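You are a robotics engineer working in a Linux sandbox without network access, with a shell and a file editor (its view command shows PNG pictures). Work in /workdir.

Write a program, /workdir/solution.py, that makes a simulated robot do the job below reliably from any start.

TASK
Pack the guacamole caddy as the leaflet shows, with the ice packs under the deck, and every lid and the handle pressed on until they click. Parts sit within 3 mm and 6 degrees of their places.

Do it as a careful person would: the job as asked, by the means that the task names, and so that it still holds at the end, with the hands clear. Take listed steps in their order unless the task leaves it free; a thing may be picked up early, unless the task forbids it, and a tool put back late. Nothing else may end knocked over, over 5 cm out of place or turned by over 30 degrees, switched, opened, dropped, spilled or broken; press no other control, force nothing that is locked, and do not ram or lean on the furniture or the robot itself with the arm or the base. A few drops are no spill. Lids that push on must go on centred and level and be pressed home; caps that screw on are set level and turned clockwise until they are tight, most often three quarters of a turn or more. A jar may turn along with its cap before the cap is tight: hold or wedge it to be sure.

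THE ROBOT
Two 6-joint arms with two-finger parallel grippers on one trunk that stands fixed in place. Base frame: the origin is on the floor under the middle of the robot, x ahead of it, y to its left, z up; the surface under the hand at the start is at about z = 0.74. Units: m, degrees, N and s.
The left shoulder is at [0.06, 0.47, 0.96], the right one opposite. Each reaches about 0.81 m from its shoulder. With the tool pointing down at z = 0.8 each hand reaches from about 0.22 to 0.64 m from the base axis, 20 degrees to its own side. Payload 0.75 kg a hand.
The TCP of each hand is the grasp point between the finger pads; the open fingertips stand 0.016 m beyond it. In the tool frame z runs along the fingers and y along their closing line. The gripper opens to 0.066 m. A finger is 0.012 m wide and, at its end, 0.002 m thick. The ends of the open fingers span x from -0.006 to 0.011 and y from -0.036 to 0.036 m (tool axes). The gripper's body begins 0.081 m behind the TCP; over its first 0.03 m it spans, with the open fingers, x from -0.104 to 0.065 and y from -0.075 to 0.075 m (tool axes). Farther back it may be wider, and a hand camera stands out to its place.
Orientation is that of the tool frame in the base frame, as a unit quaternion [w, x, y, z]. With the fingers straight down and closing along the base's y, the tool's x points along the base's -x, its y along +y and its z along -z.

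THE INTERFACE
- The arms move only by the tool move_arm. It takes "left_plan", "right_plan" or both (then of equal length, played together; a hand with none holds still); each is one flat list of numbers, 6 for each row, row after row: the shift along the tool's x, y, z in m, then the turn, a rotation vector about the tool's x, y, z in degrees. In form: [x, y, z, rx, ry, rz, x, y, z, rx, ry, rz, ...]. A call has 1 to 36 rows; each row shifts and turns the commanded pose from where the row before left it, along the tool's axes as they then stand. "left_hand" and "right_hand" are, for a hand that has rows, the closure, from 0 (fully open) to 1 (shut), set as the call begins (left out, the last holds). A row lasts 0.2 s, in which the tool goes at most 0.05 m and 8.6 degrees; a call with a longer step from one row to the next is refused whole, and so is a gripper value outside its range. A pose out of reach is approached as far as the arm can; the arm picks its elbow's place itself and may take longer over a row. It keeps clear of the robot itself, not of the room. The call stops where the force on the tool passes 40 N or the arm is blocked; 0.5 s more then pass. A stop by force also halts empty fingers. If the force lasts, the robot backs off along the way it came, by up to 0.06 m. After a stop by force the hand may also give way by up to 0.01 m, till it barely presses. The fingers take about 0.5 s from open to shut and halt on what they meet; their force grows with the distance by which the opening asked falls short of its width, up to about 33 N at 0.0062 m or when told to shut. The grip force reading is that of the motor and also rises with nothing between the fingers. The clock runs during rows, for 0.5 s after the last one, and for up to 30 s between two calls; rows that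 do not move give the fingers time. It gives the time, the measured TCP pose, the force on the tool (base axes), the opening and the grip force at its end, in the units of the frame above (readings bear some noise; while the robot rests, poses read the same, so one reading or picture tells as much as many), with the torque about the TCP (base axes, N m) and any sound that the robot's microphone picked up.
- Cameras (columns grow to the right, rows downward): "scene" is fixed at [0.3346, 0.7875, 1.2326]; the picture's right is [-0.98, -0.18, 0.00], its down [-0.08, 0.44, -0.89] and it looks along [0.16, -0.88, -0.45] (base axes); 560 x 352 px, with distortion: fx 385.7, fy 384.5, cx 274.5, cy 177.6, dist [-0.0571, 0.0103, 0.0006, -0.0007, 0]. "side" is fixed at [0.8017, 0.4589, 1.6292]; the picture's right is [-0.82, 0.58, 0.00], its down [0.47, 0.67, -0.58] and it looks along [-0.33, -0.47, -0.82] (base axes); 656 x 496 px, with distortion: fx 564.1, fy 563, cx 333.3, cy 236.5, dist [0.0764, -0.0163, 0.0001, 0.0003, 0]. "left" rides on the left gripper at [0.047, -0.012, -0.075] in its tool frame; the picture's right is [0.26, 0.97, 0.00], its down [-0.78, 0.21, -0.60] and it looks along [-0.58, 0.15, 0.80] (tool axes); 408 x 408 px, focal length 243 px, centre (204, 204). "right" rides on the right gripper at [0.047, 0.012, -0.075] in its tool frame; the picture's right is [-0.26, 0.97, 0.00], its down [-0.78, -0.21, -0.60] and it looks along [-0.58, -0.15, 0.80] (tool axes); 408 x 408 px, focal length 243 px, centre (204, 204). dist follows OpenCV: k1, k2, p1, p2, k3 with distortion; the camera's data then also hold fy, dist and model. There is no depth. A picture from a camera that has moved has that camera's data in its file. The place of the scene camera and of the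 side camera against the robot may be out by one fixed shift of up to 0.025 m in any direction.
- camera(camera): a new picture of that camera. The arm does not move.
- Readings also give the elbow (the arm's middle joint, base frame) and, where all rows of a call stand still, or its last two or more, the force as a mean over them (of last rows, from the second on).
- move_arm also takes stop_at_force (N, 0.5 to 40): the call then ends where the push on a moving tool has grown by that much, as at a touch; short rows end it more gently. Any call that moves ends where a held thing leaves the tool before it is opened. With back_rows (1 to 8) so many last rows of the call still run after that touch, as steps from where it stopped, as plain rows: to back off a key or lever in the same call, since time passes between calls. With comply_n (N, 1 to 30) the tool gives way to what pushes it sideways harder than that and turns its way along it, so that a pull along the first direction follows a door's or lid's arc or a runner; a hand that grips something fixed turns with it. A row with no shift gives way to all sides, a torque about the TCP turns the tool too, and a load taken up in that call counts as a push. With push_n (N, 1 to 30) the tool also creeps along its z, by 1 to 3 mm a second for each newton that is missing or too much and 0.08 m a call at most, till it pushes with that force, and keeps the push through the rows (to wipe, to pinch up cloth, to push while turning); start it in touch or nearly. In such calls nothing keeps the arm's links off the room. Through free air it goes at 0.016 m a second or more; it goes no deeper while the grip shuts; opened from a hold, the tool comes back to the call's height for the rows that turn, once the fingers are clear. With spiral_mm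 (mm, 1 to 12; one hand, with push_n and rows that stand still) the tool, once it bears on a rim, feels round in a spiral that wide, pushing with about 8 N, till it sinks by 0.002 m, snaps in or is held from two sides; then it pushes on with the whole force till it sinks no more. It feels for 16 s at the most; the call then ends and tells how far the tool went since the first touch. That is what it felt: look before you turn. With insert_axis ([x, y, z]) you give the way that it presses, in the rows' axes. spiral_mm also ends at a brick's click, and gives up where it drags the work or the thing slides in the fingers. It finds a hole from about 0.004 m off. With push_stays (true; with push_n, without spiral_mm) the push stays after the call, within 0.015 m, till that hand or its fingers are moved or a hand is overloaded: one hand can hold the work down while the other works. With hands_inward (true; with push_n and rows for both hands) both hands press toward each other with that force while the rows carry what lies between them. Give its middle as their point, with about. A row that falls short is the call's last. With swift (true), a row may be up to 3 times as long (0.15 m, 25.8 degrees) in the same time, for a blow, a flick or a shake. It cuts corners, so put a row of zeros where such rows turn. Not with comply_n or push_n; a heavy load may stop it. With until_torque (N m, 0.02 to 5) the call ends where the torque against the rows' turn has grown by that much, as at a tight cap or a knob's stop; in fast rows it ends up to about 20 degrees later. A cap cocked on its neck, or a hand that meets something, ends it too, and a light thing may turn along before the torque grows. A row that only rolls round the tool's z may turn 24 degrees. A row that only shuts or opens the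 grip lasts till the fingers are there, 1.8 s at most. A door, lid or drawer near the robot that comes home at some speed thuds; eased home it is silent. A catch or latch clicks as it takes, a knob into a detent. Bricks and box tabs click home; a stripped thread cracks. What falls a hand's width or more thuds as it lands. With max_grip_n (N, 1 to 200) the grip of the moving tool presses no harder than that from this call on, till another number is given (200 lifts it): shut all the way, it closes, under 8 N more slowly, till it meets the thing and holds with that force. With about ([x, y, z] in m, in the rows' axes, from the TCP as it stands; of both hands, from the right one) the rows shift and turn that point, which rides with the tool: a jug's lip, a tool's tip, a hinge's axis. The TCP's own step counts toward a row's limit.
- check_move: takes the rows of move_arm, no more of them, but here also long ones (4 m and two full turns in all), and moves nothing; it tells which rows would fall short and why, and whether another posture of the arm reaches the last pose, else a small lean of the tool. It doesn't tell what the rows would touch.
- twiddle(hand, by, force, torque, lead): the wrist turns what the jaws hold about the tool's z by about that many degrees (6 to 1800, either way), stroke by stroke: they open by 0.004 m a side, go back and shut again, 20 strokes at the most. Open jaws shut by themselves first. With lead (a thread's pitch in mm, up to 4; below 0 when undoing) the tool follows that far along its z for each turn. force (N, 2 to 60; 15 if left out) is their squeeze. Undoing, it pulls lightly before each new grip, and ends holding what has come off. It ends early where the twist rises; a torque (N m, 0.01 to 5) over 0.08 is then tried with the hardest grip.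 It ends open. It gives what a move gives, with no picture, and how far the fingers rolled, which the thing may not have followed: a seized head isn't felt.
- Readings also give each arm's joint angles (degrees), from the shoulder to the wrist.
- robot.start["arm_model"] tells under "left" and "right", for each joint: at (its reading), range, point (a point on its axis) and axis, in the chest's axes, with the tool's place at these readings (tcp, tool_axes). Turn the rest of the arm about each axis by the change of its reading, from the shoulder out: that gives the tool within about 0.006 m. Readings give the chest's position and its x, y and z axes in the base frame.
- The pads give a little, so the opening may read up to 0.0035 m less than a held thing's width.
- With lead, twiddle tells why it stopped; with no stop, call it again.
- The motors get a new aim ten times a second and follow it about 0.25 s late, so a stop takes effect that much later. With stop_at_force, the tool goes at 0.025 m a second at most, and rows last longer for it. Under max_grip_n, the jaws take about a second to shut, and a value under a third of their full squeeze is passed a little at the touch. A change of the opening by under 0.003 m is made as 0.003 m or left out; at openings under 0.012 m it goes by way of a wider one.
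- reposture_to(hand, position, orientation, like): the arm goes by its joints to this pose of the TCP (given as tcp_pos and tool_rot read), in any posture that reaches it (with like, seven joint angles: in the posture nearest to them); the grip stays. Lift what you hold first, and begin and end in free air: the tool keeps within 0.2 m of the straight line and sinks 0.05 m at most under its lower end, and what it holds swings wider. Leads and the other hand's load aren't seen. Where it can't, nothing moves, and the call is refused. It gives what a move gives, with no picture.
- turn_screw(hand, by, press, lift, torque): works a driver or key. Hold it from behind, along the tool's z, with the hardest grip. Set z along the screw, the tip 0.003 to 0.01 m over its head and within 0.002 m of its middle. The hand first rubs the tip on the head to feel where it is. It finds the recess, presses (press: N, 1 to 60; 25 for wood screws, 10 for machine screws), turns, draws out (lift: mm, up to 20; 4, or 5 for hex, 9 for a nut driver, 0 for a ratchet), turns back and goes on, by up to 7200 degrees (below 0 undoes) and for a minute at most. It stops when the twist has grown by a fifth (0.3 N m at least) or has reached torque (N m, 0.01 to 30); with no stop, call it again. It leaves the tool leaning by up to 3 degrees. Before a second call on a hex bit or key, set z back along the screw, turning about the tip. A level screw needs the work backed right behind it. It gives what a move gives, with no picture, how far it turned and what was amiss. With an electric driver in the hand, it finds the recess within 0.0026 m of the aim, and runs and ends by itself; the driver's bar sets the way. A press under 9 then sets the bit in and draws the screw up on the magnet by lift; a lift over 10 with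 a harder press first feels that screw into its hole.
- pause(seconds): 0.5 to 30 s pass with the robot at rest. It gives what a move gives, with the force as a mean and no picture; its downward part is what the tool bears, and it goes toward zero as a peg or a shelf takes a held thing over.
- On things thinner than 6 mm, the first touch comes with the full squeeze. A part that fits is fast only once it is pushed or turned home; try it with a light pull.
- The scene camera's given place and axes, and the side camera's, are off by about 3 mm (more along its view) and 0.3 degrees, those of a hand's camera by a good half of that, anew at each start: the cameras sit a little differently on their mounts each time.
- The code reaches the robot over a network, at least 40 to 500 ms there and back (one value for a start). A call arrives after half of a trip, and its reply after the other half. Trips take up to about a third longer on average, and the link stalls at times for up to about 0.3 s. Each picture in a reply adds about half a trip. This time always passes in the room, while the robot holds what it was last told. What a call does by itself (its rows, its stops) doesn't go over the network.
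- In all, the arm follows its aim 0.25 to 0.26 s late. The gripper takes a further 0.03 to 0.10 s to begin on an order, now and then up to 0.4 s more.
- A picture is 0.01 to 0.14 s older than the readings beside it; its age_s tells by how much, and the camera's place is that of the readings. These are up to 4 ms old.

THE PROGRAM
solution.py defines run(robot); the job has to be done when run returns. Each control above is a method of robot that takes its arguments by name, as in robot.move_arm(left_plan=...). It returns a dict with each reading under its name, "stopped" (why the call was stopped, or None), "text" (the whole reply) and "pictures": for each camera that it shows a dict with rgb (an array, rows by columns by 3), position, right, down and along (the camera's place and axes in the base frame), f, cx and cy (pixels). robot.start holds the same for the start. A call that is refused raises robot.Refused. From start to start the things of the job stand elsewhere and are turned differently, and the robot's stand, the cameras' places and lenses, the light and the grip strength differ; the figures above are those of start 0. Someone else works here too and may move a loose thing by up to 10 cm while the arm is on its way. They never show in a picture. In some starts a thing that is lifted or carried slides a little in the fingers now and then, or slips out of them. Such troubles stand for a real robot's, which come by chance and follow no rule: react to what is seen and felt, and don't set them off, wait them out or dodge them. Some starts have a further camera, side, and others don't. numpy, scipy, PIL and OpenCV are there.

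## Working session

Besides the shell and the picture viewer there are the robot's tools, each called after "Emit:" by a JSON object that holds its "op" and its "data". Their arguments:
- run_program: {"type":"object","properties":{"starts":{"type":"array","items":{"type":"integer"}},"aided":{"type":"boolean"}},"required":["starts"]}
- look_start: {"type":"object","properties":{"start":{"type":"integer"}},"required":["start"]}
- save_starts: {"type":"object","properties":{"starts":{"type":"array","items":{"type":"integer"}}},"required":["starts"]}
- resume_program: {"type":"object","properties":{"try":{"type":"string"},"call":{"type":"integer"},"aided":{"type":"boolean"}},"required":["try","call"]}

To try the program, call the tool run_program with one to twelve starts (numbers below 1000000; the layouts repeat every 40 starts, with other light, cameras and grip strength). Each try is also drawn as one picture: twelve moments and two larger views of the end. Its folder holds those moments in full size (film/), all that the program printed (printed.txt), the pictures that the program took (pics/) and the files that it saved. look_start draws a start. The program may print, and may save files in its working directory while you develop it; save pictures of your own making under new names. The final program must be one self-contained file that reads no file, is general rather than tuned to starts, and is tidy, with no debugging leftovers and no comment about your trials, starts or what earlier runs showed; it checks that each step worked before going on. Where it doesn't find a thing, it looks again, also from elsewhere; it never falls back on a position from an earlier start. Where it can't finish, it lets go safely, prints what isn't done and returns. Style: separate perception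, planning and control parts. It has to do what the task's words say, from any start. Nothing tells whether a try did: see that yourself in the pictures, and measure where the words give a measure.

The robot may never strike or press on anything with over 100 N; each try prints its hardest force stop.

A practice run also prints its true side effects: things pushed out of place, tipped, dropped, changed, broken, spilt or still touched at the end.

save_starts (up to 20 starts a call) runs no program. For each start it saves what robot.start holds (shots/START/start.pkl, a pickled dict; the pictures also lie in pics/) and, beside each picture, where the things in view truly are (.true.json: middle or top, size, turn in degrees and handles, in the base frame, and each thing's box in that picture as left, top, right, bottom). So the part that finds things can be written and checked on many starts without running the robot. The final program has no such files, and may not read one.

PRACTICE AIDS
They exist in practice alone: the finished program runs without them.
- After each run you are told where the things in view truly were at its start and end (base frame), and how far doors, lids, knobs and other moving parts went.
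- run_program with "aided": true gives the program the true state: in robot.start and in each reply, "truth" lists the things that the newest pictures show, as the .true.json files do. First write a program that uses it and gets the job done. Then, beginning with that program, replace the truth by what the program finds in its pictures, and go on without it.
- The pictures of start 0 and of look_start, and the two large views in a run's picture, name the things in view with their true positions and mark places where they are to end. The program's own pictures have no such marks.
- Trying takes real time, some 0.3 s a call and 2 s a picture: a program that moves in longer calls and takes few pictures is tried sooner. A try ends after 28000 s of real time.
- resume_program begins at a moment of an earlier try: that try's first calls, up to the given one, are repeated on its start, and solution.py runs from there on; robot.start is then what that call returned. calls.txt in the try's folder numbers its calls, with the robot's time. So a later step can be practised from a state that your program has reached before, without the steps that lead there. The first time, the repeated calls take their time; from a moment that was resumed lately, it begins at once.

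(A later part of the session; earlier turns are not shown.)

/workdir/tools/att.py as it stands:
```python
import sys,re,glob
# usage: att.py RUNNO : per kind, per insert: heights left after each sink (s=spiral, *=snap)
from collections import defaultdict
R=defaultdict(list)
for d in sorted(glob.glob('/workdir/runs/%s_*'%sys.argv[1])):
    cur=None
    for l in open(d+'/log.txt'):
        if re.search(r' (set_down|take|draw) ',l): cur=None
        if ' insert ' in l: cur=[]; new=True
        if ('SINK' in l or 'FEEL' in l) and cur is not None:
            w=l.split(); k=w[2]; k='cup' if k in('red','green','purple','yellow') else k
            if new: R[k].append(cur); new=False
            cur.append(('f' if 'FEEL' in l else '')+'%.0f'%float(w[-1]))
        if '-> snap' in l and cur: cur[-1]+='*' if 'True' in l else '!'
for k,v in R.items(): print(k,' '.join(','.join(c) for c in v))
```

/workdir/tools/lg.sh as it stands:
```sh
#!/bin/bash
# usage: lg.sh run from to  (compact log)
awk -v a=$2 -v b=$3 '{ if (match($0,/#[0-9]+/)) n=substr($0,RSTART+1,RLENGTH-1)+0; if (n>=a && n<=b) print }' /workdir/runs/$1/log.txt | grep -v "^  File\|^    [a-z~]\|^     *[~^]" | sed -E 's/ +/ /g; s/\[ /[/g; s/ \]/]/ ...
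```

Emit:
{"op": "run_program", "data": {"starts": [9,10,11,12,13,14,15,16,17,18,19,20], "aided": true}}

```text
start 9: the program ran to its end; ended at 1268 s after 613 calls; force stops 0; side effects: none; picture: runs/025_start9/film.png
truly, at the start (base frame, m): blue ice pack middle [0.46, 0.301, 0.761], turned 142.0 degrees; blue ice pack middle [0.437, 0.122, 0.761], turned -118.0 degrees; white cup deck middle [0.65, 0.195, 0.765], turned -90.0 degrees; guacamole tub middle [0.429, -0.008, 0.777], turned -149.0 degrees; red tomato cup middle [0.63, -0.305, 0.777], turned -90.0 degrees; purple onion cup middle [0.712, -0.305, 0.777], turned -90.0 degrees; green cilantro cup middle [0.63, -0.39, 0.777], turned -90.0 degrees; yellow corn cup middle [0.712, -0.39, 0.777], turned -90.0 degrees; orange chili shaker middle [0.59, -0.455, 0.8], turned -90.0 degrees; green tub cover middle [0.439, -0.16, 0.764], turned 63.0 degrees; white cup lid middle [0.546, -0.305, 0.764], turned -90.0 degrees; white cup lid middle [0.546, -0.392, 0.764], turned -90.0 degrees; white cup lid middle [0.443, -0.277, 0.764], turned -82.0 degrees; white cup lid middle [0.445, -0.407, 0.764], turned 135.0 degrees; carrying handle middle [0.59, -0.508, 0.825], turned 0.0 degrees; long walnut board middle [0.59, -0.1, 0.758], turned -90.0 degrees
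truly, at the end (base frame, m): blue ice pack middle [0.48, -0.063, 0.765], turned -61.0 degrees; blue ice pack middle [0.558, -0.198, 0.765], turned 119.0 degrees; white cup deck middle [0.52, -0.131, 0.8], turned -61.0 degrees; guacamole tub middle [0.48, -0.06, 0.803], turned 119.0 degrees; red tomato cup middle [0.56, -0.127, 0.803], turned -47.0 degrees; purple onion cup middle [0.596, -0.19, 0.803], turned -75.0 degrees; green cilantro cup middle [0.497, -0.163, 0.803], turned -61.0 degrees; yellow corn cup middle [0.532, -0.226, 0.803], turned -62.0 degrees; orange chili shaker middle [0.506, -0.106, 0.804], turned 44.0 degrees; green tub cover middle [0.48, -0.06, 0.834], turned -61.0 degrees; white cup lid middle [0.532, -0.226, 0.834], turned -1.0 degrees; white cup lid middle [0.497, -0.163, 0.834], turned -31.0 degrees; white cup lid middle [0.56, -0.127, 0.834], turned -66.0 degrees; white cup lid middle [0.596, -0.19, 0.834], turned 166.0 degrees; carrying handle middle [0.519, -0.131, 0.855], turned 119.0 degrees; red tape gun middle [0.424, 0.569, 0.769], turned 10.0 degrees
The caddy is packed.
calls 613 pics 154 t 1267.6 real 2465 cpu 163

start 10: the program ran to its end; ended at 357 s after 148 calls; force stops 0; side effects: none; picture: runs/025_start10/film.png
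truly, at the start (base frame, m): blue ice pack middle [0.372, 0.109, 0.755], turned -84.0 degrees; blue ice pack middle [0.452, 0.217, 0.761], turned -122.0 degrees; white cup deck middle [0.65, 0.195, 0.765], turned -90.0 degrees; guacamole tub middle [0.472, -0.001, 0.777], turned -28.0 degrees; red tomato cup middle [0.63, -0.305, 0.777], turned -90.0 degrees; purple onion cup middle [0.712, -0.305, 0.777], turned -90.0 degrees; green cilantro cup middle [0.63, -0.39, 0.777], turned -90.0 degrees; yellow corn cup middle [0.708, -0.429, 0.777], turned -15.0 degrees; orange chili shaker middle [0.59, -0.455, 0.8], turned -90.0 degrees; green tub cover middle [0.413, -0.143, 0.762], turned -95.0 degrees; white cup lid middle [0.546, -0.305, 0.764], turned -90.0 degrees; white cup lid middle [0.546, -0.392, 0.764], turned -90.0 degrees; white cup lid middle [0.459, -0.305, 0.764], turned -90.0 degrees; white cup lid middle [0.459, -0.392, 0.764], turned -90.0 degrees; carrying handle middle [0.59, -0.508, 0.825], turned 0.0 degrees; teal caddy base middle [0.62, -0.1, 0.78], turned -90.0 degrees
truly, at the end (base frame, m): blue ice pack middle [0.548, -0.188, 0.765], turned 117.0 degrees; blue ice pack middle [0.48, -0.049, 0.765], turned 116.0 degrees; white cup deck middle [0.65, 0.195, 0.765], turned -90.0 degrees; guacamole tub middle [0.331, -0.312, 0.765], turned 15.0 degrees; red tomato cup middle [0.63, -0.305, 0.777], turned -90.0 degrees; purple onion cup middle [0.712, -0.305, 0.777], turned -90.0 degrees; green cilantro cup middle [0.63, -0.39, 0.777], turned -90.0 degrees; yellow corn cup middle [0.708, -0.429, 0.777], turned -15.0 degrees; orange chili shaker middle [0.59, -0.455, 0.8], turned -90.0 degrees; green tub cover middle [0.301, -0.524,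 0.752], turned -150.0 degrees; white cup lid middle [0.546, -0.305, 0.764], turned -90.0 degrees; white cup lid middle [0.546, -0.392, 0.764], turned -90.0 degrees; white cup lid middle [0.459, -0.305, 0.764], turned -90.0 degrees; white cup lid middle [0.459, -0.392, 0.764], turned -90.0 degrees; carrying handle middle [0.59, -0.508, 0.825], turned 0.0 degrees; teal caddy base middle [0.514, -0.118, 0.78], turned -64.0 degrees
Trying again: the deck can't be reached
Trying again: the deck can't be reached
Trying again: the deck can't be reached
Trying again: the deck can't be reached
calls 148 pics 45 t 356.6 real 903 cpu 89

start 11: the program ran to its end; ended at 574 s after 240 calls; force stops 0; side effects: none; picture: runs/025_start11/film.png
truly, at the start (base frame, m): blue ice pack middle [0.506, 0.301, 0.758], turned 57.0 degrees; blue ice pack middle [0.494, 0.062, 0.761], turned -60.0 degrees; white cup deck middle [0.7, 0.145, 0.765], turned -90.0 degrees; guacamole tub middle [0.511, -0.09, 0.777], turned 3.0 degrees; red tomato cup middle [0.68, -0.355, 0.777], turned -90.0 degrees; purple onion cup middle [0.772, -0.347, 0.777], turned 116.0 degrees; green cilantro cup middle [0.68, -0.44, 0.777], turned -90.0 degrees; yellow corn cup middle [0.748, -0.424, 0.777], turned -99.0 degrees; orange chili shaker middle [0.64, -0.505, 0.8], turned -90.0 degrees; green tub cover middle [0.478, -0.244, 0.764], turned -97.0 degrees; white cup lid middle [0.596, -0.355, 0.764], turned -90.0 degrees; white cup lid middle [0.596, -0.442, 0.764], turned -90.0 degrees; white cup lid middle [0.509, -0.355, 0.764], turned -90.0 degrees; white cup lid middle [0.522, -0.474, 0.764], turned 86.0 degrees; carrying handle middle [0.64, -0.558, 0.825],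 turned 0.0 degrees
truly, at the end (base frame, m): blue ice pack middle [0.536, -0.099, 0.765], turned -78.0 degrees; blue ice pack middle [0.568, -0.252, 0.765], turned 102.0 degrees; white cup deck middle [0.551, -0.176, 0.8], turned -78.0 degrees; guacamole tub middle [0.44, -0.183, 0.77], turned 12.0 degrees; red tomato cup middle [0.68, -0.355, 0.777], turned -90.0 degrees; purple onion cup middle [0.772, -0.347, 0.777], turned 116.0 degrees; green cilantro cup middle [0.68, -0.44, 0.777], turned -90.0 degrees; yellow corn cup middle [0.748, -0.424, 0.777], turned -99.0 degrees; orange chili shaker middle [0.64, -0.505, 0.8], turned -90.0 degrees; green tub cover middle [0.362, -0.308, 0.752], turned -120.0 degrees; white cup lid middle [0.596, -0.355, 0.764], turned -90.0 degrees; white cup lid middle [0.596, -0.442, 0.764], turned -90.0 degrees; white cup lid middle [0.509, -0.355, 0.764], turned -90.0 degrees; white cup lid middle [0.522, -0.474, 0.764], turned 86.0 degrees; carrying handle middle [0.64, -0.558, 0.825], turned 0.0 degrees; teal caddy base middle [0.551, -0.177, 0.78], turned -78.0 degrees
Trying again: the tub is not where it was
Trying again: the ice sits 7.6 mm aside, -0.8 mm high and 1 degrees askew
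Trying again: the tub can't be reached
Trying again: the tub can't be reached
Trying again: the tub can't be reached
Trying again: the tub can't be reached
calls 240 pics 69 t 573.5 real 1271 cpu 111

start 12: the program ran to its end; ended at 2035 s after 1197 calls; force stops 0; side effects: none; picture: runs/025_start12/film.png
truly, at the start (base frame, m): blue ice pack middle [0.403, 0.237, 0.758], turned -115.0 degrees; blue ice pack middle [0.47, 0.122, 0.761], turned -103.0 degrees; white cup deck middle [0.65, 0.195, 0.765], turned -90.0 degrees; guacamole tub middle [0.462, -0.014, 0.777], turned 144.0 degrees; red tomato cup middle [0.63, -0.305, 0.777], turned -90.0 degrees; purple onion cup middle [0.712, -0.305, 0.777], turned -90.0 degrees; green cilantro cup middle [0.63, -0.39, 0.777], turned -90.0 degrees; yellow corn cup middle [0.712, -0.39, 0.777], turned -90.0 degrees; orange chili shaker middle [0.59, -0.455, 0.8], turned -90.0 degrees; green tub cover middle [0.454, -0.163, 0.764], turned -62.0 degrees; white cup lid middle [0.546, -0.305, 0.764], turned -90.0 degrees; white cup lid middle [0.546, -0.392, 0.764], turned -90.0 degrees; white cup lid middle [0.459, -0.305, 0.764], turned -90.0 degrees; white cup lid middle [0.471, -0.421, 0.764], turned 80.0 degrees; carrying handle middle [0.59, -0.508, 0.825], turned 0.0 degrees; long walnut board middle [0.59, -0.1, 0.758], turned -90.0 degrees
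truly, at the end (base frame, m): blue ice pack middle [0.544, -0.196, 0.765], turned 109.0 degrees; blue ice pack middle [0.494, -0.048, 0.765], turned 109.0 degrees; white cup deck middle [0.518, -0.123, 0.8], turned -71.0 degrees; guacamole tub middle [0.491, -0.045, 0.803], turned 109.0 degrees; red tomato cup middle [0.558, -0.126, 0.803], turned -71.0 degrees; purple onion cup middle [0.581, -0.195, 0.803], turned -76.0 degrees; green cilantro cup middle [0.489, -0.15, 0.803], turned -67.0 degrees; yellow corn cup middle [0.513, -0.218, 0.803], turned -60.0 degrees; orange chili shaker middle [0.508, -0.096, 0.804], turned 32.0 degrees; green tub cover middle [0.491, -0.045, 0.834], turned 109.0 degrees; white cup lid middle [0.513, -0.218, 0.834], turned -146.0 degrees; white cup lid middle [0.489, -0.15, 0.834], turned -40.0 degrees; white cup lid middle [0.558, -0.126, 0.834], turned -86.0 degrees; white cup lid middle [0.581, -0.195, 0.834], turned -11.0 degrees; carrying handle middle [0.417, -0.158, 0.756], turned 108.0 degrees; teal caddy base middle [0.518, -0.123, 0.78], turned -71.0 degrees
Trying again: the tub left the fingers
Trying again: the deck left the fingers
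Trying again: the base has moved
Trying again: the handle left the fingers
Trying again: the handle can't be reached
Trying again: the handle can't be reached
calls 1197 pics 350 t 2035.1 real 4470 cpu 471

start 13: the program ran to its end; ended at 376 s after 145 calls; force stops 0; side effects: none; picture: runs/025_start13/film.png
truly, at the start (base frame, m): blue ice pack middle [0.373, 0.156, 0.749], turned -160.0 degrees; blue ice pack middle [0.5, 0.17, 0.761], turned 0.0 degrees; white cup deck middle [0.65, 0.245, 0.765], turned -90.0 degrees; guacamole tub middle [0.472, 0.028, 0.777], turned 0.0 degrees; red tomato cup middle [0.63, -0.255, 0.777], turned -90.0 degrees; purple onion cup middle [0.712, -0.255, 0.777], turned -90.0 degrees; green cilantro cup middle [0.63, -0.34, 0.777], turned -90.0 degrees; yellow corn cup middle [0.712, -0.34, 0.777], turned -90.0 degrees; orange chili shaker middle [0.59, -0.405, 0.8], turned -90.0 degrees; green tub cover middle [0.472, -0.128, 0.764], turned 0.0 degrees; white cup lid middle [0.552, -0.264, 0.764], turned 44.0 degrees; white cup lid middle [0.535, -0.372, 0.764], turned -2.0 degrees; white cup lid middle [0.459, -0.255, 0.764], turned -90.0 degrees; white cup lid middle [0.459, -0.342, 0.764], turned -90.0 degrees; carrying handle middle [0.59, -0.458, 0.825], turned 0.0 degrees; long walnut board middle [0.59, -0.05, 0.758], turned -90.0 degrees
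truly, at the end (base frame, m): blue ice pack middle [0.544, -0.146, 0.765], turned 116.0 degrees; blue ice pack middle [0.475, -0.006, 0.765], turned -64.0 degrees; white cup deck middle [0.65, 0.245, 0.765], turned -90.0 degrees; guacamole tub middle [0.298, -0.131, 0.765], turned 15.0 degrees; red tomato cup middle [0.63, -0.255, 0.777], turned -90.0 degrees; purple onion cup middle [0.712, -0.255, 0.777], turned -90.0 degrees; green cilantro cup middle [0.63, -0.34, 0.777], turned -90.0 degrees; yellow corn cup middle [0.712, -0.34, 0.777], turned -90.0 degrees; orange chili shaker middle [0.59, -0.405, 0.8], turned -90.0 degrees; green tub cover middle [0.326, -0.308, 0.752], turned 15.0 degrees; white cup lid middle [0.552, -0.264, 0.764], turned 44.0 degrees; white cup lid middle [0.535, -0.372, 0.764], turned -2.0 degrees; white cup lid middle [0.459, -0.255, 0.764], turned -90.0 degrees; white cup lid middle [0.459, -0.342, 0.764], turned -90.0 degrees; carrying handle middle [0.59, -0.458, 0.825], turned 0.0 degrees; teal caddy base middle [0.511, -0.076, 0.78], turned -64.0 degrees
Trying again: the ice is not where it was
Trying again: the deck can't be reached
Trying again: the deck can't be reached
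Trying again: the deck can't be reached
Trying again: the deck can't be reached
calls 145 pics 43 t 375.3 real 932 cpu 86

start 14: the program ran to its end; ended at 893 s after 450 calls; force stops 0; side effects: none; picture: runs/025_start14/film.png
truly, at the start (base frame, m): blue ice pack middle [0.392, 0.175, 0.757], turned -135.0 degrees; blue ice pack middle [0.5, 0.12, 0.761], turned 0.0 degrees; white cup deck middle [0.65, 0.195, 0.765], turned -90.0 degrees; guacamole tub middle [0.472, -0.022, 0.777], turned 0.0 degrees; red tomato cup middle [0.63, -0.305, 0.777], turned -90.0 degrees; purple onion cup middle [0.727, -0.302, 0.777], turned 62.0 degrees; green cilantro cup middle [0.63, -0.39, 0.777], turned -90.0 degrees; yellow corn cup middle [0.712, -0.39, 0.777], turned -90.0 degrees; orange chili shaker middle [0.59, -0.455, 0.8], turned -90.0 degrees; green tub cover middle [0.434, -0.147, 0.764], turned 102.0 degrees; white cup lid middle [0.546, -0.305, 0.764], turned -90.0 degrees; white cup lid middle [0.515, -0.43, 0.764], turned -47.0 degrees; white cup lid middle [0.459, -0.305, 0.764], turned -90.0 degrees; white cup lid middle [0.418, -0.4, 0.762], turned -2.0 degrees; carrying handle middle [0.59, -0.508, 0.825], turned 0.0 degrees; long walnut board middle [0.59, -0.1, 0.758], turned -90.0 degrees
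truly, at the end (base frame, m): blue ice pack middle [0.54, -0.204, 0.765], turned 109.0 degrees; blue ice pack middle [0.487, -0.058, 0.765], turned -71.0 degrees; white cup deck middle [0.515, -0.13, 0.8], turned -71.0 degrees; guacamole tub middle [0.487, -0.052, 0.803], turned -71.0 degrees; red tomato cup middle [0.554, -0.133, 0.803], turned -68.0 degrees; purple onion cup middle [0.578, -0.201, 0.803], turned 112.0 degrees; green cilantro cup middle [0.486, -0.157, 0.803], turned -70.0 degrees; yellow corn cup middle [0.51, -0.225, 0.803], turned -55.0 degrees; orange chili shaker middle [0.59, -0.455, 0.8], turned -90.0 degrees; green tub cover middle [0.487, -0.052, 0.834], turned -71.0 degrees; white cup lid middle [0.546, -0.305, 0.764], turned -90.0 degrees; white cup lid middle [0.515, -0.43, 0.764], turned -47.0 degrees; white cup lid middle [0.459, -0.305, 0.764], turned -90.0 degrees; white cup lid middle [0.375, -0.357, 0.752], turned -6.0 degrees; carrying handle middle [0.59, -0.508, 0.825], turned 0.0 degrees; teal caddy base middle [0.514, -0.132, 0.78], turned -71.0 degrees
Trying again: the lid is not where it was
Trying again: the lid can't be reached
Trying again: the lid can't be reached
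Trying again: the lid can't be reached
calls 450 pics 112 t 892.9 real 1857 cpu 135

start 15: the program ran to its end; ended at 303 s after 133 calls; force stops 0; side effects: none; picture: runs/025_start15/film.png
truly, at the start (base frame, m): blue ice pack middle [0.491, 0.323, 0.761], turned 8.0 degrees; blue ice pack middle [0.472, 0.154, 0.761], turned 97.0 degrees; white cup deck middle [0.65, 0.195, 0.765], turned -90.0 degrees; guacamole tub middle [0.446, 0.011, 0.777], turned 98.0 degrees; red tomato cup middle [0.614, -0.318, 0.777], turned -87.0 degrees; purple onion cup middle [0.712, -0.305, 0.777], turned -90.0 degrees; green cilantro cup middle [0.63, -0.39, 0.777], turned -90.0 degrees; yellow corn cup middle [0.712, -0.39, 0.777], turned -90.0 degrees; orange chili shaker middle [0.59, -0.455, 0.8], turned -90.0 degrees; green tub cover middle [0.445, -0.134, 0.764], turned 85.0 degrees; white cup lid middle [0.546, -0.305, 0.764], turned -90.0 degrees; white cup lid middle [0.546, -0.392, 0.764], turned -90.0 degrees; white cup lid middle [0.439, -0.305, 0.764], turned 54.0 degrees; white cup lid middle [0.462, -0.428, 0.764], turned 24.0 degrees; carrying handle middle [0.59, -0.508, 0.825], turned 0.0 degrees; long walnut board middle [0.59, -0.1, 0.758], turned -90.0 degrees
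truly, at the end (base frame, m): blue ice pack middle [0.208, -0.032, 0.749], turned -3.0 degrees; blue ice pack middle [0.539, -0.205, 0.765], turned -72.0 degrees; white cup deck middle [0.65, 0.195, 0.765], turned -90.0 degrees; guacamole tub middle [0.328, -0.308, 0.765], turned 165.0 degrees; red tomato cup middle [0.614, -0.318, 0.777], turned -87.0 degrees; purple onion cup middle [0.712, -0.305, 0.777], turned -90.0 degrees; green cilantro cup middle [0.63, -0.39, 0.777], turned -90.0 degrees; yellow corn cup middle [0.712, -0.39, 0.777], turned -90.0 degrees; orange chili shaker middle [0.59, -0.455, 0.8], turned -90.0 degrees; green tub cover middle [0.299, -0.519, 0.752], turned 30.0 degrees; white cup lid middle [0.546, -0.305, 0.764], turned -90.0 degrees; white cup lid middle [0.546, -0.392, 0.764], turned -90.0 degrees; white cup lid middle [0.439, -0.305, 0.764], turned 54.0 degrees; white cup lid middle [0.462, -0.428, 0.764], turned 24.0 degrees; carrying handle middle [0.59, -0.508, 0.825], turned 0.0 degrees; red tape gun middle [0.424, 0.569, 0.769], turned 10.0 degrees
Trying again: the ice is not where it was
Trying again: the ice can't be reached
Trying again: the ice can't be reached
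Trying again: the ice can't be reached
calls 133 pics 42 t 302.8 real 755 cpu 81

start 16: the program ran to its end; ended at 1214 s after 672 calls; force stops 0; side effects: none; picture: runs/025_start16/film.png
truly, at the start (base frame, m): blue ice pack middle [0.433, 0.238, 0.761], turned 153.0 degrees; blue ice pack middle [0.49, 0.116, 0.761], turned -97.0 degrees; white cup deck middle [0.65, 0.145, 0.765], turned -90.0 degrees; guacamole tub middle [0.491, -0.064, 0.777], turned 171.0 degrees; red tomato cup middle [0.63, -0.355, 0.777], turned -90.0 degrees; purple onion cup middle [0.712, -0.355, 0.777], turned -90.0 degrees; green cilantro cup middle [0.62, -0.432, 0.777], turned 85.0 degrees; yellow corn cup middle [0.711, -0.453, 0.777], turned -177.0 degrees; orange chili shaker middle [0.59, -0.505, 0.8], turned -90.0 degrees; green tub cover middle [0.472, -0.228, 0.764], turned 0.0 degrees; white cup lid middle [0.546, -0.355, 0.764], turned -90.0 degrees; white cup lid middle [0.546, -0.442, 0.764], turned -90.0 degrees; white cup lid middle [0.459, -0.355, 0.764], turned -90.0 degrees; white cup lid middle [0.435, -0.454, 0.764], turned 32.0 degrees; carrying handle middle [0.59, -0.558, 0.825], turned 0.0 degrees
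truly, at the end (base frame, m): blue ice pack middle [0.55, -0.243, 0.765], turned -62.0 degrees; blue ice pack middle [0.48, -0.104, 0.765], turned 117.0 degrees; white cup deck middle [0.515, -0.172, 0.8], turned -63.0 degrees; guacamole tub middle [0.478, -0.099, 0.803], turned 117.0 degrees; red tomato cup middle [0.554, -0.17, 0.803], turned -87.0 degrees; purple onion cup middle [0.587, -0.234, 0.803], turned -77.0 degrees; green cilantro cup middle [0.49, -0.203, 0.803], turned 85.0 degrees; yellow corn cup middle [0.523, -0.266, 0.803], turned -144.0 degrees; orange chili shaker middle [0.501, -0.146, 0.804], turned -153.0 degrees; green tub cover middle [0.478, -0.099, 0.834], turned -63.0 degrees; white cup lid middle [0.523, -0.266, 0.834], turned -28.0 degrees; white cup lid middle [0.49, -0.203, 0.834], turned -33.0 degrees; white cup lid middle [0.587, -0.234, 0.834], turned -92.0 degrees; white cup lid middle [0.554, -0.17, 0.834], turned -69.0 degrees; carrying handle middle [0.515, -0.173, 0.855], turned 117.0 degrees; red tape gun middle [0.424, 0.519, 0.769], turned 10.0 degrees
The caddy is packed.
calls 672 pics 159 t 1214.0 real 2444 cpu 158

start 17: the program ran to its end; ended at 1367 s after 590 calls; force stops 0; side effects: none; picture: runs/025_start17/film.png
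truly, at the start (base frame, m): blue ice pack middle [0.458, 0.316, 0.761], turned -169.0 degrees; blue ice pack middle [0.442, 0.104, 0.761], turned 100.0 degrees; white cup deck middle [0.65, 0.195, 0.765], turned -90.0 degrees; guacamole tub middle [0.461, -0.028, 0.777], turned 4.0 degrees; red tomato cup middle [0.63, -0.305, 0.777], turned -90.0 degrees; purple onion cup middle [0.723, -0.309, 0.777], turned 138.0 degrees; green cilantro cup middle [0.63, -0.39, 0.777], turned -90.0 degrees; yellow corn cup middle [0.717, -0.428, 0.777], turned -149.0 degrees; orange chili shaker middle [0.59, -0.455, 0.8], turned -90.0 degrees; green tub cover middle [0.472, -0.178, 0.764], turned 0.0 degrees; white cup lid middle [0.546, -0.305, 0.764], turned -90.0 degrees; white cup lid middle [0.546, -0.392, 0.764], turned -90.0 degrees; white cup lid middle [0.472, -0.293, 0.764], turned 171.0 degrees; white cup lid middle [0.442, -0.385, 0.764], turned -154.0 degrees; carrying handle middle [0.59, -0.508, 0.825], turned 0.0 degrees; long walnut board middle [0.59, -0.1, 0.758], turned -90.0 degrees
truly, at the end (base frame, m): blue ice pack middle [0.477, -0.042, 0.765], turned 117.0 degrees; blue ice pack middle [0.549, -0.179, 0.765], turned -63.0 degrees; white cup deck middle [0.513, -0.109, 0.8], turned -63.0 degrees; guacamole tub middle [0.476, -0.037, 0.803], turned -62.0 degrees; red tomato cup middle [0.553, -0.107, 0.803], turned -69.0 degrees; purple onion cup middle [0.585, -0.171, 0.803], turned 120.0 degrees; green cilantro cup middle [0.49, -0.14, 0.803], turned -77.0 degrees; yellow corn cup middle [0.522, -0.204, 0.803], turned -47.0 degrees; orange chili shaker middle [0.5, -0.084, 0.805], turned 44.0 degrees; green tub cover middle [0.476, -0.037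, 0.834], turned -62.0 degrees; white cup lid middle [0.49, -0.14, 0.834], turned -77.0 degrees; white cup lid middle [0.522, -0.204, 0.834], turned -47.0 degrees; white cup lid middle [0.585, -0.171, 0.834], turned 167.0 degrees; white cup lid middle [0.553, -0.107, 0.834], turned -88.0 degrees; carrying handle middle [0.513, -0.11, 0.855], turned 117.0 degrees; red tape gun middle [0.424, 0.569, 0.769], turned 10.0 degrees
The caddy is packed.
calls 590 pics 142 t 1366.7 real 2550 cpu 141

start 18: the program ran to its end; ended at 1163 s after 623 calls; force stops 0; side effects: none; picture: runs/025_start18/film.png
truly, at the start (base frame, m): blue ice pack middle [0.496, 0.271, 0.749], turned -82.0 degrees; blue ice pack middle [0.421, 0.04, 0.76], turned -106.0 degrees; white cup deck middle [0.65, 0.095, 0.765], turned -90.0 degrees; guacamole tub middle [0.472, -0.122, 0.777], turned 0.0 degrees; red tomato cup middle [0.63, -0.405, 0.777], turned -90.0 degrees; purple onion cup middle [0.712, -0.405, 0.777], turned -90.0 degrees; green cilantro cup middle [0.63, -0.49, 0.777], turned -90.0 degrees; yellow corn cup middle [0.712, -0.49, 0.777], turned -90.0 degrees; orange chili shaker middle [0.59, -0.555, 0.8], turned -90.0 degrees; green tub cover middle [0.422, -0.286, 0.764], turned -146.0 degrees; white cup lid middle [0.546, -0.405, 0.764], turned -90.0 degrees; white cup lid middle [0.546, -0.492, 0.764], turned -90.0 degrees; white cup lid middle [0.459, -0.405, 0.764], turned -90.0 degrees; white cup lid middle [0.476, -0.48, 0.764], turned -88.0 degrees; carrying handle middle [0.59, -0.608, 0.825], turned 0.0 degrees; long walnut board middle [0.59, -0.2, 0.758], turned -90.0 degrees
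truly, at the end (base frame, m): blue ice pack middle [0.489, -0.122, 0.765], turned 118.0 degrees; blue ice pack middle [0.563, -0.258, 0.765], turned 118.0 degrees; white cup deck middle [0.527, -0.19, 0.8], turned -62.0 degrees; guacamole tub middle [0.489, -0.117, 0.803], turned -62.0 degrees; red tomato cup middle [0.567, -0.187, 0.803], turned -62.0 degrees; purple onion cup middle [0.601, -0.251, 0.803], turned -61.0 degrees; green cilantro cup middle [0.504, -0.22, 0.803], turned -76.0 degrees; yellow corn cup middle [0.537, -0.285, 0.803], turned -61.0 degrees; orange chili shaker middle [0.513, -0.164, 0.804], turned 27.0 degrees; green tub cover middle [0.489, -0.117, 0.834], turned 118.0 degrees; white cup lid middle [0.504, -0.22, 0.834], turned -76.0 degrees; white cup lid middle [0.537, -0.285, 0.834], turned -47.0 degrees; white cup lid middle [0.567, -0.187, 0.834], turned -77.0 degrees; white cup lid middle [0.601, -0.251, 0.834], turned -59.0 degrees; carrying handle middle [0.526, -0.19, 0.855], turned 118.0 degrees; red tape gun middle [0.424, 0.469, 0.769], turned 10.0 degrees
The caddy is packed.
calls 623 pics 154 t 1162.9 real 2437 cpu 143

start 19: the program ran to its end; ended at 508 s after 258 calls; force stops 2, the hardest at 42 N; side effects: none; picture: runs/025_start19/film.png
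truly, at the start (base frame, m): blue ice pack middle [0.462, 0.309, 0.761], turned -118.0 degrees; blue ice pack middle [0.461, 0.137, 0.761], turned 71.0 degrees; white cup deck middle [0.65, 0.195, 0.765], turned -90.0 degrees; guacamole tub middle [0.434, 0.008, 0.777], turned 88.0 degrees; red tomato cup middle [0.63, -0.305, 0.777], turned -90.0 degrees; purple onion cup middle [0.712, -0.305, 0.777], turned -90.0 degrees; green cilantro cup middle [0.63, -0.39, 0.777], turned -90.0 degrees; yellow corn cup middle [0.712, -0.411, 0.777], turned -31.0 degrees; orange chili shaker middle [0.59, -0.455, 0.8], turned -90.0 degrees; green tub cover middle [0.43, -0.181, 0.764], turned 12.0 degrees; white cup lid middle [0.546, -0.305, 0.764], turned -90.0 degrees; white cup lid middle [0.546, -0.392, 0.764], turned -90.0 degrees; white cup lid middle [0.459, -0.305, 0.764], turned -90.0 degrees; white cup lid middle [0.459, -0.411, 0.764], turned -89.0 degrees; carrying handle middle [0.59, -0.508, 0.825], turned 0.0 degrees; long walnut board middle [0.59, -0.1, 0.758], turned -90.0 degrees
truly, at the end (base frame, m): blue ice pack middle [0.462, 0.309, 0.761], turned -118.0 degrees; blue ice pack middle [0.72, -0.245, 0.765], turned -90.0 degrees; white cup deck middle [0.65, 0.195, 0.765], turned -90.0 degrees; guacamole tub middle [0.309, -0.152, 0.765], turned -14.0 degrees; red tomato cup middle [0.688, -0.345, 0.777], turned -106.0 degrees; purple onion cup middle [0.813, -0.336, 0.765], turned -93.0 degrees; green cilantro cup middle [0.629, -0.39, 0.777], turned -90.0 degrees; yellow corn cup middle [0.711, -0.411, 0.777], turned -31.0 degrees; orange chili shaker middle [0.589, -0.455, 0.8], turned -90.0 degrees; green tub cover middle [0.33, -0.307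, 0.752], turned 0.0 degrees; white cup lid middle [0.56, -0.336, 0.764], turned -108.0 degrees; white cup lid middle [0.545, -0.392, 0.764], turned -90.0 degrees; white cup lid middle [0.458, -0.305, 0.764], turned -90.0 degrees; white cup lid middle [0.458, -0.411, 0.764], turned -89.0 degrees; carrying handle middle [0.589, -0.508, 0.825], turned 0.0 degrees; teal caddy base middle [0.718, -0.167, 0.78], turned -89.0 degrees
Trying again: the ice is not to be seen in its place
Trying again: the right hand was stopped: stopped in row 8 (right hand): the force on the tool passed its limit at 40 N (the readings are from after the stop); the commanded pose is now the measured one
Trying again: the right hand was stopped: stopped in row 7 (right hand): the force on the tool passed its limit at 42 N (the readings are from after the stop); the commanded pose is now the measured one
Trying again: the ice sits 8.7 mm aside, -0.8 mm high and 1 degrees askew
calls 258 pics 75 t 508.1 real 1306 cpu 115

start 20: the program ran to its end; ended at 292 s after 119 calls; force stops 0; side effects: none; picture: runs/025_start20/film.png
truly, at the start (base frame, m): blue ice pack middle [0.472, 0.282, 0.761], turned 95.0 degrees; blue ice pack middle [0.452, 0.127, 0.761], turned -3.0 degrees; white cup deck middle [0.65, 0.195, 0.765], turned -90.0 degrees; guacamole tub middle [0.442, -0.026, 0.777], turned 99.0 degrees; red tomato cup middle [0.63, -0.305, 0.777], turned -90.0 degrees; purple onion cup middle [0.712, -0.305, 0.777], turned -90.0 degrees; green cilantro cup middle [0.63, -0.39, 0.777], turned -90.0 degrees; yellow corn cup middle [0.712, -0.39, 0.777], turned -90.0 degrees; orange chili shaker middle [0.59, -0.455, 0.8], turned -90.0 degrees; green tub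 cover middle [0.472, -0.178, 0.764], turned 0.0 degrees; white cup lid middle [0.546, -0.305, 0.764], turned -90.0 degrees; white cup lid middle [0.546, -0.392, 0.764], turned -90.0 degrees; white cup lid middle [0.459, -0.305, 0.764], turned -90.0 degrees; white cup lid middle [0.418, -0.433, 0.762], turned 142.0 degrees; carrying handle middle [0.59, -0.508, 0.825], turned 0.0 degrees; teal caddy base middle [0.62, -0.1, 0.78], turned -90.0 degrees
truly, at the end (base frame, m): blue ice pack middle [0.472, 0.282, 0.761], turned 95.0 degrees; blue ice pack middle [0.439, -0.101, 0.805], turned -42.0 degrees; white cup deck middle [0.65, 0.195, 0.765], turned -90.0 degrees; guacamole tub middle [0.303, -0.309, 0.765], turned 105.0 degrees; red tomato cup middle [0.63, -0.305, 0.777], turned -90.0 degrees; purple onion cup middle [0.712, -0.305, 0.777], turned -90.0 degrees; green cilantro cup middle [0.63, -0.39, 0.777], turned -90.0 degrees; yellow corn cup middle [0.712, -0.39, 0.777], turned -90.0 degrees; orange chili shaker middle [0.59, -0.455, 0.8], turned -90.0 degrees; green tub cover middle [0.303, -0.521, 0.752], turned -150.0 degrees; white cup lid middle [0.546, -0.305, 0.764], turned -90.0 degrees; white cup lid middle [0.546, -0.392, 0.764], turned -90.0 degrees; white cup lid middle [0.459, -0.305, 0.764], turned -90.0 degrees; white cup lid middle [0.418, -0.433, 0.762], turned 142.0 degrees; carrying handle middle [0.59, -0.508, 0.825], turned 0.0 degrees; teal caddy base middle [0.516, -0.123, 0.78], turned -63.0 degrees
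Trying again: the ice left the fingers
Trying again: the ice can't be reached
Trying again: the ice can't be reached
Trying again: the ice can't be reached
calls 119 pics 37 t 292.1 real 752 cpu 107
```

```bash
cd /workdir && python tools/att.py 025 && grep -E "TROUBLE|SEATED|SINK|FEEL|draw|take|set_down|grope|release|FALLEN|recover" runs/025_start19/log.txt | sed -E 's/ +/ /g' | cut -c1-150 | head -40
```

```text
ice 0 5,f0 1 6,f1 1 0 1 6,f1 5,f-0 5,f0 5,f3,6,f1 0 5,f0 1 0 5,f0 1 3,f0 1 32 0 1 4,f-0
deck 0 18,17,-0 0 1 -0 1 0
tub 1 13,-0 1 0 25,1 1
cup 0 0 0 24,0 0 0 0 0 0 0 1 0 1 0 0 -1 0 0 1 24,-0 0 0 0 0
cover 1* 1* 1* 6,1* 6,10,2* 0*
lid 1* 0* 1* 0* -0* 5,1* 1* 3* 1* 1* 3* 1* 1* 1* 1* 2* 1* 3* 0* 1*
shaker 2 48,1 2 1 0
handle 36,39 37,32,31,30,30,30,0 2* 3*
#16 t24 take tub left(0, 0)/h90/p15/c4.3
#26 t72 set_down [ 300. -100. 740.]/az15/p0
 #33 SINK tub from 1.1 to 2.2 left 2.7
 #33 t85 release
#36 t89 take cover right(0, 0)/h90/p0/c2.4
#46 t114 set_down [ 330. -310. 740.]/az-0/p0
 #51 SINK cover from 0.9 to 2.0 left 0.8
 #51 t123 release
#54 t128 draw base right(-78.5, -80)/h90/p0/c7.9 [ 512.8 -122.8 752. ]/az20/p0
 #62 t146 release
#65 t150 take ice left(0, 0)/h90/p0/c1.9
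#75 t177 set_down [270. 50. 740.]/az15/p0
 #80 SINK ice from 0.9 to 1.4 left 1.4
 #80 t187 release
#83 t191 take ice right(0, 0)/h90/p5/c6.4
 #110 SINK ice from 0.3 to 1.4 left 1.0
 #110 t243 release base
 recover ice ice:65/0.52 ice:66/0.53 ice:65/0.54 False [0. 0. 0. 0. 0. 0.]
 recover ice ice:52/0.49 ice:57/0.55 ice:59/0.56 False [0. 0. 0. 0. 0. 0.]
#120 TROUBLE the ice is not to be seen in its place
 #122 FALLEN ice 1 False [ 685.5 -250.5 763.6] tilt 0.4 ice:36/0.57 ice:37/0.56 []
 #124 FALLEN ice 1 False [ 685.5 -250.5 763.6] tilt 0.4 ice:56/0.55 ice:58/0.53 []
 #126 FALLEN ice 1 False [ 685.5 -250.5 763.6] tilt 0.4 ice:26/0.61 ice:32/0.56 []
 #128 FALLEN ice 1 False [ 685.5 -250.5 763.6] tilt 0.4 []
 #132 FALLEN ice 2 True [ 541.6 -199.1 760.9] tilt 0.4 ice:63/0.96 ice:81/0.96 ice:62/0.96 ice:81/0.96 ice:62/0.96 [([0.541, -0.198, 0.761], 0)]
#132 t285 take ice right(0, 0)/h90/p30/c10.7
#143 TROUBLE the right hand was stopped: stopped in row 8 (right hand): the force on the tool passed its limit at 40 N (the readings are from after th
#143 t304 set_down [ 330. -490. 740.]/az-0/p0
 recover ice ice:120/0.33 ice:111/0.58 ice:109/0.55 False [0. 0. 0. 0. 0. 0.]
 #152 SINK ice from 1.4 to 3.0 left 1.6
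 #152 t324 release
 recover ice ice:84/0.59 ice:77/0.85 True [ 2. 21.1 1. 1. 0.2 -6. ]
#155 t329 take ice right(0, 0)/h90/p35/c10.3
 recover ice ice:117/0.28 ice:123/0.46 ice:122/0.45 False [0. 0. 0. 0. 0. 0.]
 recover ice ice:119/0.26 ice:116/0.37 ice:119/0.38 False [0. 0. 0. 0. 0. 0.]
 recover ice ice:117/0.25 ice:118/0.40 ice:123/0.37 False [0. 0. 0. 0. 0. 0.]
 recover ice ice:118/0.24 ice:119/0.37 ice:127/0.38 False [0. 0. 0. 0. 0. 0.]
 recover ice ice:121/0.24 ice:118/0.35 ice:121/0.34 False [0. 0. 0. 0. 0. 0.]
 recover ice ice:117/0.23 ice:118/0.37 ice:115/0.39 False [0. 0. 0. 0. 0. 0.]
 #195 SINK ice from 8.3 to 3.1 left 32.4
```

View /workdir/runs/025_start19/film.png

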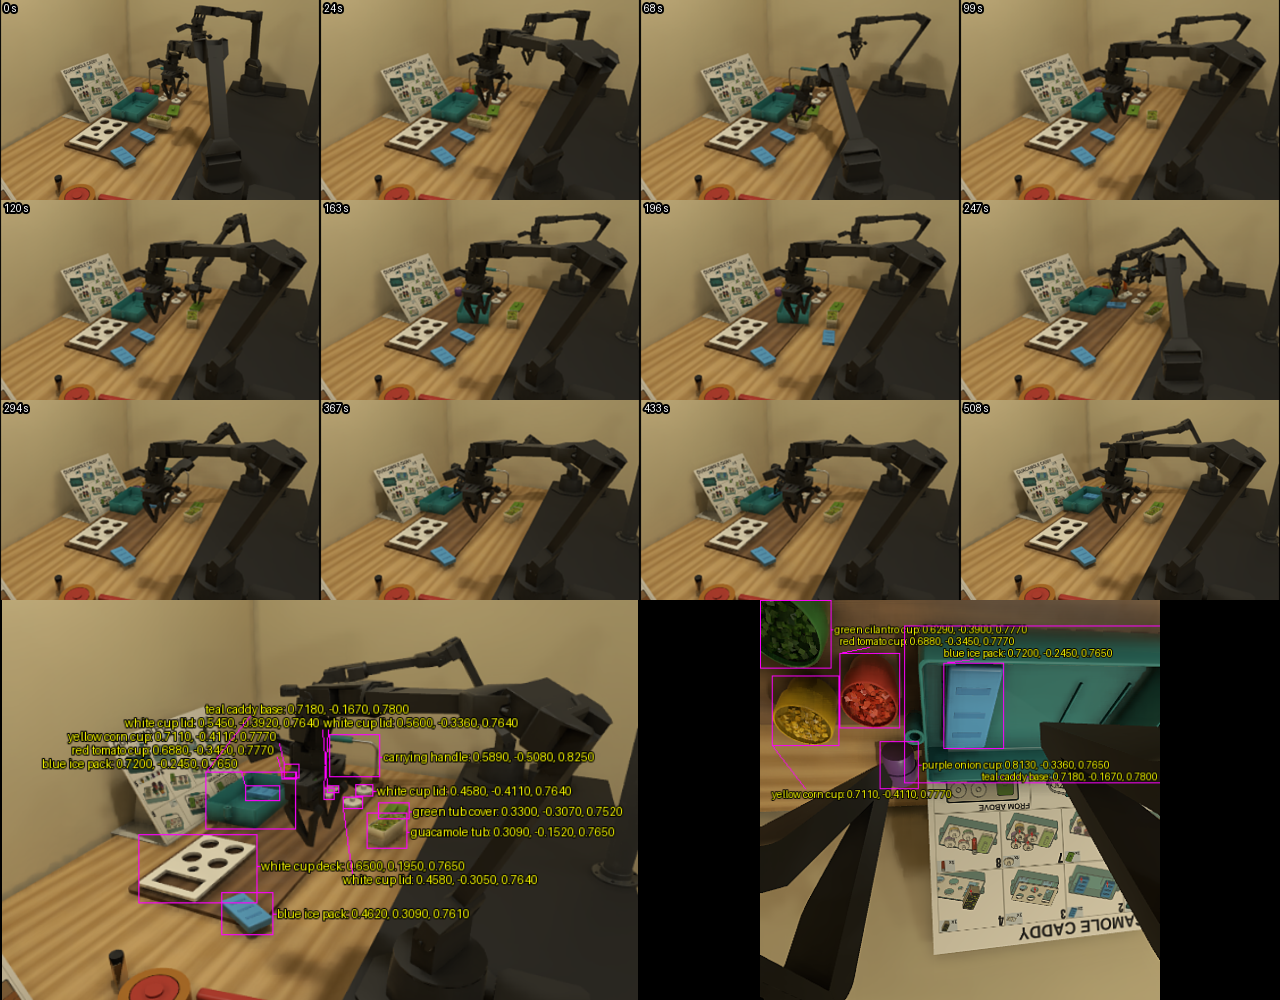

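```bash
cd /workdir && tools/lg.sh 025_start19 90 113 135 | grep -v "trim\|doubt\|lookout left" | cut -c1-135; python - <<'EOF'
import cv2,numpy as np,glob
fs=[f for f in sorted(glob.glob('/workdir/runs/025_start19/look*.jpg')) if 93<=int(f[-7:-4])<=114]; print([f[-7:-4] for f in fs])
ims=[cv2.resize(cv2.imread(f),(306,306),interpolation=cv2.INTER_AREA) for f in fs][:8]
ims+=[ims[0]*0]*(8-len(ims)); cv2.imwrite('/workdir/view/a.png',np.vstack([np.hstack(ims[:4]),np.hstack(ims[4:])]))
EOF
```

```text
 #90 follow moved [3.7 1.6 -15.7] err [1.8 1.7 4.2 0.4 -0.1 0.1] F [-2.8 -5.6 0.9] w 65.9
 #92 jaws 0 moved [0 -0.1 0.1] err [0 -0.1 0.1 0 0 0] F [-0.1 0.9 1.] w 54.0
 #93 follow moved [-0.4 0.3 44.] err [-0.4 0.3 -1. 0 0 -0.1] F [1.3 4. -2.2] w 54.0
 #94 look right ice:132/0.96 ice:131/0.96 inhand[0.8 0.3 0.4 -0.2 -0.4 -0.1]
 err ice[3 -1 -2]
#94 t213 insert seat[540.6 -198.9 756.1]
 #94 t213 travel right [542.2 -198.6 813.9]/az18/p5
 #95 follow moved [268.5 -245.1 7.6] err [-2.7 1.8 -1.4 0 0.4 0.3] F [-0.2 1.2 -0.3] w 54.0
 #96 look right bas:145/0.18 ice:132/0.96 ice:132/0.96 bas:145/0.18 inhand[0.2 -0.1 -0.2 0 -0.2 -0.1]
 err ice[1 -3 1]
 -> lookout [397.7 -101.1 960.3]/az-34/p40
 #97 jaws 0.066 moved [-0.1 0.1 0.4] err [-0.1 0.1 0.4 -0.2 0 0] F [0.6 -0.7 -1.] w 65.9
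 #97 t221 travel left [397.7 -101.1 960.3]/az-34/p40
 #98 follow moved [119.7 -479.6 -65.] err [1. 1.4 -2.8 0.3 0.2 0.2] F [1.7 -2.8 0.6] w 65.9
 #99 look left bas:193/0.23 ice:41/0.96 ice:41/0.95 lid:59/0.82 lid:42/0.79 lid:40/0.82 lid:13/0.24 bas:195/0.20 bas:138/0.66 inhand[0 
 err ice[1 -2 1] lid[0 -1 0] lid[0 -2 0] lid[0 -2 0]
 -> lookout [400.6 -100.4 956.8]/az-34/p40
 #100 look left bas:196/0.21 ice:40/0.95 ice:40/0.96 lid:59/0.85 lid:42/0.81 lid:40/0.82 lid:14/0.21 bas:196/0.21 bas:139/0.66 inhand[0
 err ice[0 -2 1] lid[0 -1 0] lid[0 -2 0] lid[0 -2 0]
 -> lookout [400.6 -100.5 956.4]/az-34/p40
 #101 look left bas:194/0.22 ice:40/0.96 ice:40/0.96 lid:59/0.81 lid:41/0.80 lid:40/0.84 lid:13/0.31 bas:193/0.22 bas:138/0.67 inhand[0
 err ice[0 -2 1] lid[0 -2 0] lid[0 -2 0] lid[0 -2 0]
 #102 follow moved [1.1 -3.1 -24.1] err [-1.9 -0.9 -0.4 0 0.3 0] F [-1. 0.3 -1.3] w 54.0
 #102 t233 align base 0.009
 #104 look right bas:102/0.55 ice:132/0.96 ice:132/0.96 inhand[0 0 -0.1 -0.1 0.1 0]
 err ice[0 -2 1]t0/1
 -> lookout [399.4 -100 955.9]/az-34/p40
 #105 look left bas:177/0.26 ice:35/0.96 ice:38/0.96 lid:59/0.82 lid:42/0.79 lid:40/0.85 lid:14/0.42 bas:178/0.27 bas:132/0.65 inhand[0
 err ice[0 -2 2]t0/1 lid[0 -1 0] lid[0 -2 0] lid[0 -2 0]
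 -> lookout [400.2 -100.6 955.7]/az-34/p40
 #106 look left bas:179/0.26 ice:36/0.96 ice:38/0.96 lid:59/0.85 lid:42/0.79 lid:40/0.85 lid:14/0.45 bas:181/0.27 bas:130/0.61 inhand[0
 err ice[0 -2 2]t0/1 lid[0 -1 0] lid[0 -2 0] lid[0 -1 0]
 -> lookout [400.3 -100.7 955.7]/az-34/p40
 #107 look left bas:181/0.25 ice:36/0.96 ice:35/0.96 lid:59/0.84 lid:42/0.79 lid:40/0.85 lid:14/0.43 bas:182/0.26 bas:131/0.65 inhand[0
 err ice[0 -1 2]t0/1 lid[0 -2 0] lid[0 -2 0] lid[0 -1 0]
 #110 SINK ice from 0.3 to 1.4 left 1.0
 #110 t243 release base
 #111 jaws 0.058 moved [0.3 -0.2 -0.1] err [0.3 -0.2 -0.1 -0.1 0 0] F [-0.1 -0.9 -0.1] w 58.1
 #112 follow moved [-0.5 -1.7 54.5] err [-0.5 -1.7 -1. -0.2 0.1 0.1] F [-2. 0.1 -2.2] w 58.1
#112 t247 verify ice seat[540.5 -199. 756.1]
 #113 look right bas:190/0.17 ice:111/0.95 red:14/0.36 lid:42/0.20 bas:188/0.18 bas:224/0.80 lid:77/0.15
 err ice[146 -54 2]
#113 t247 visit right 
 #113 t247 travel left [280 380 1020]/az-0/p0
['094', '096', '099', '100', '101', '104', '105', '106', '107', '113']
```

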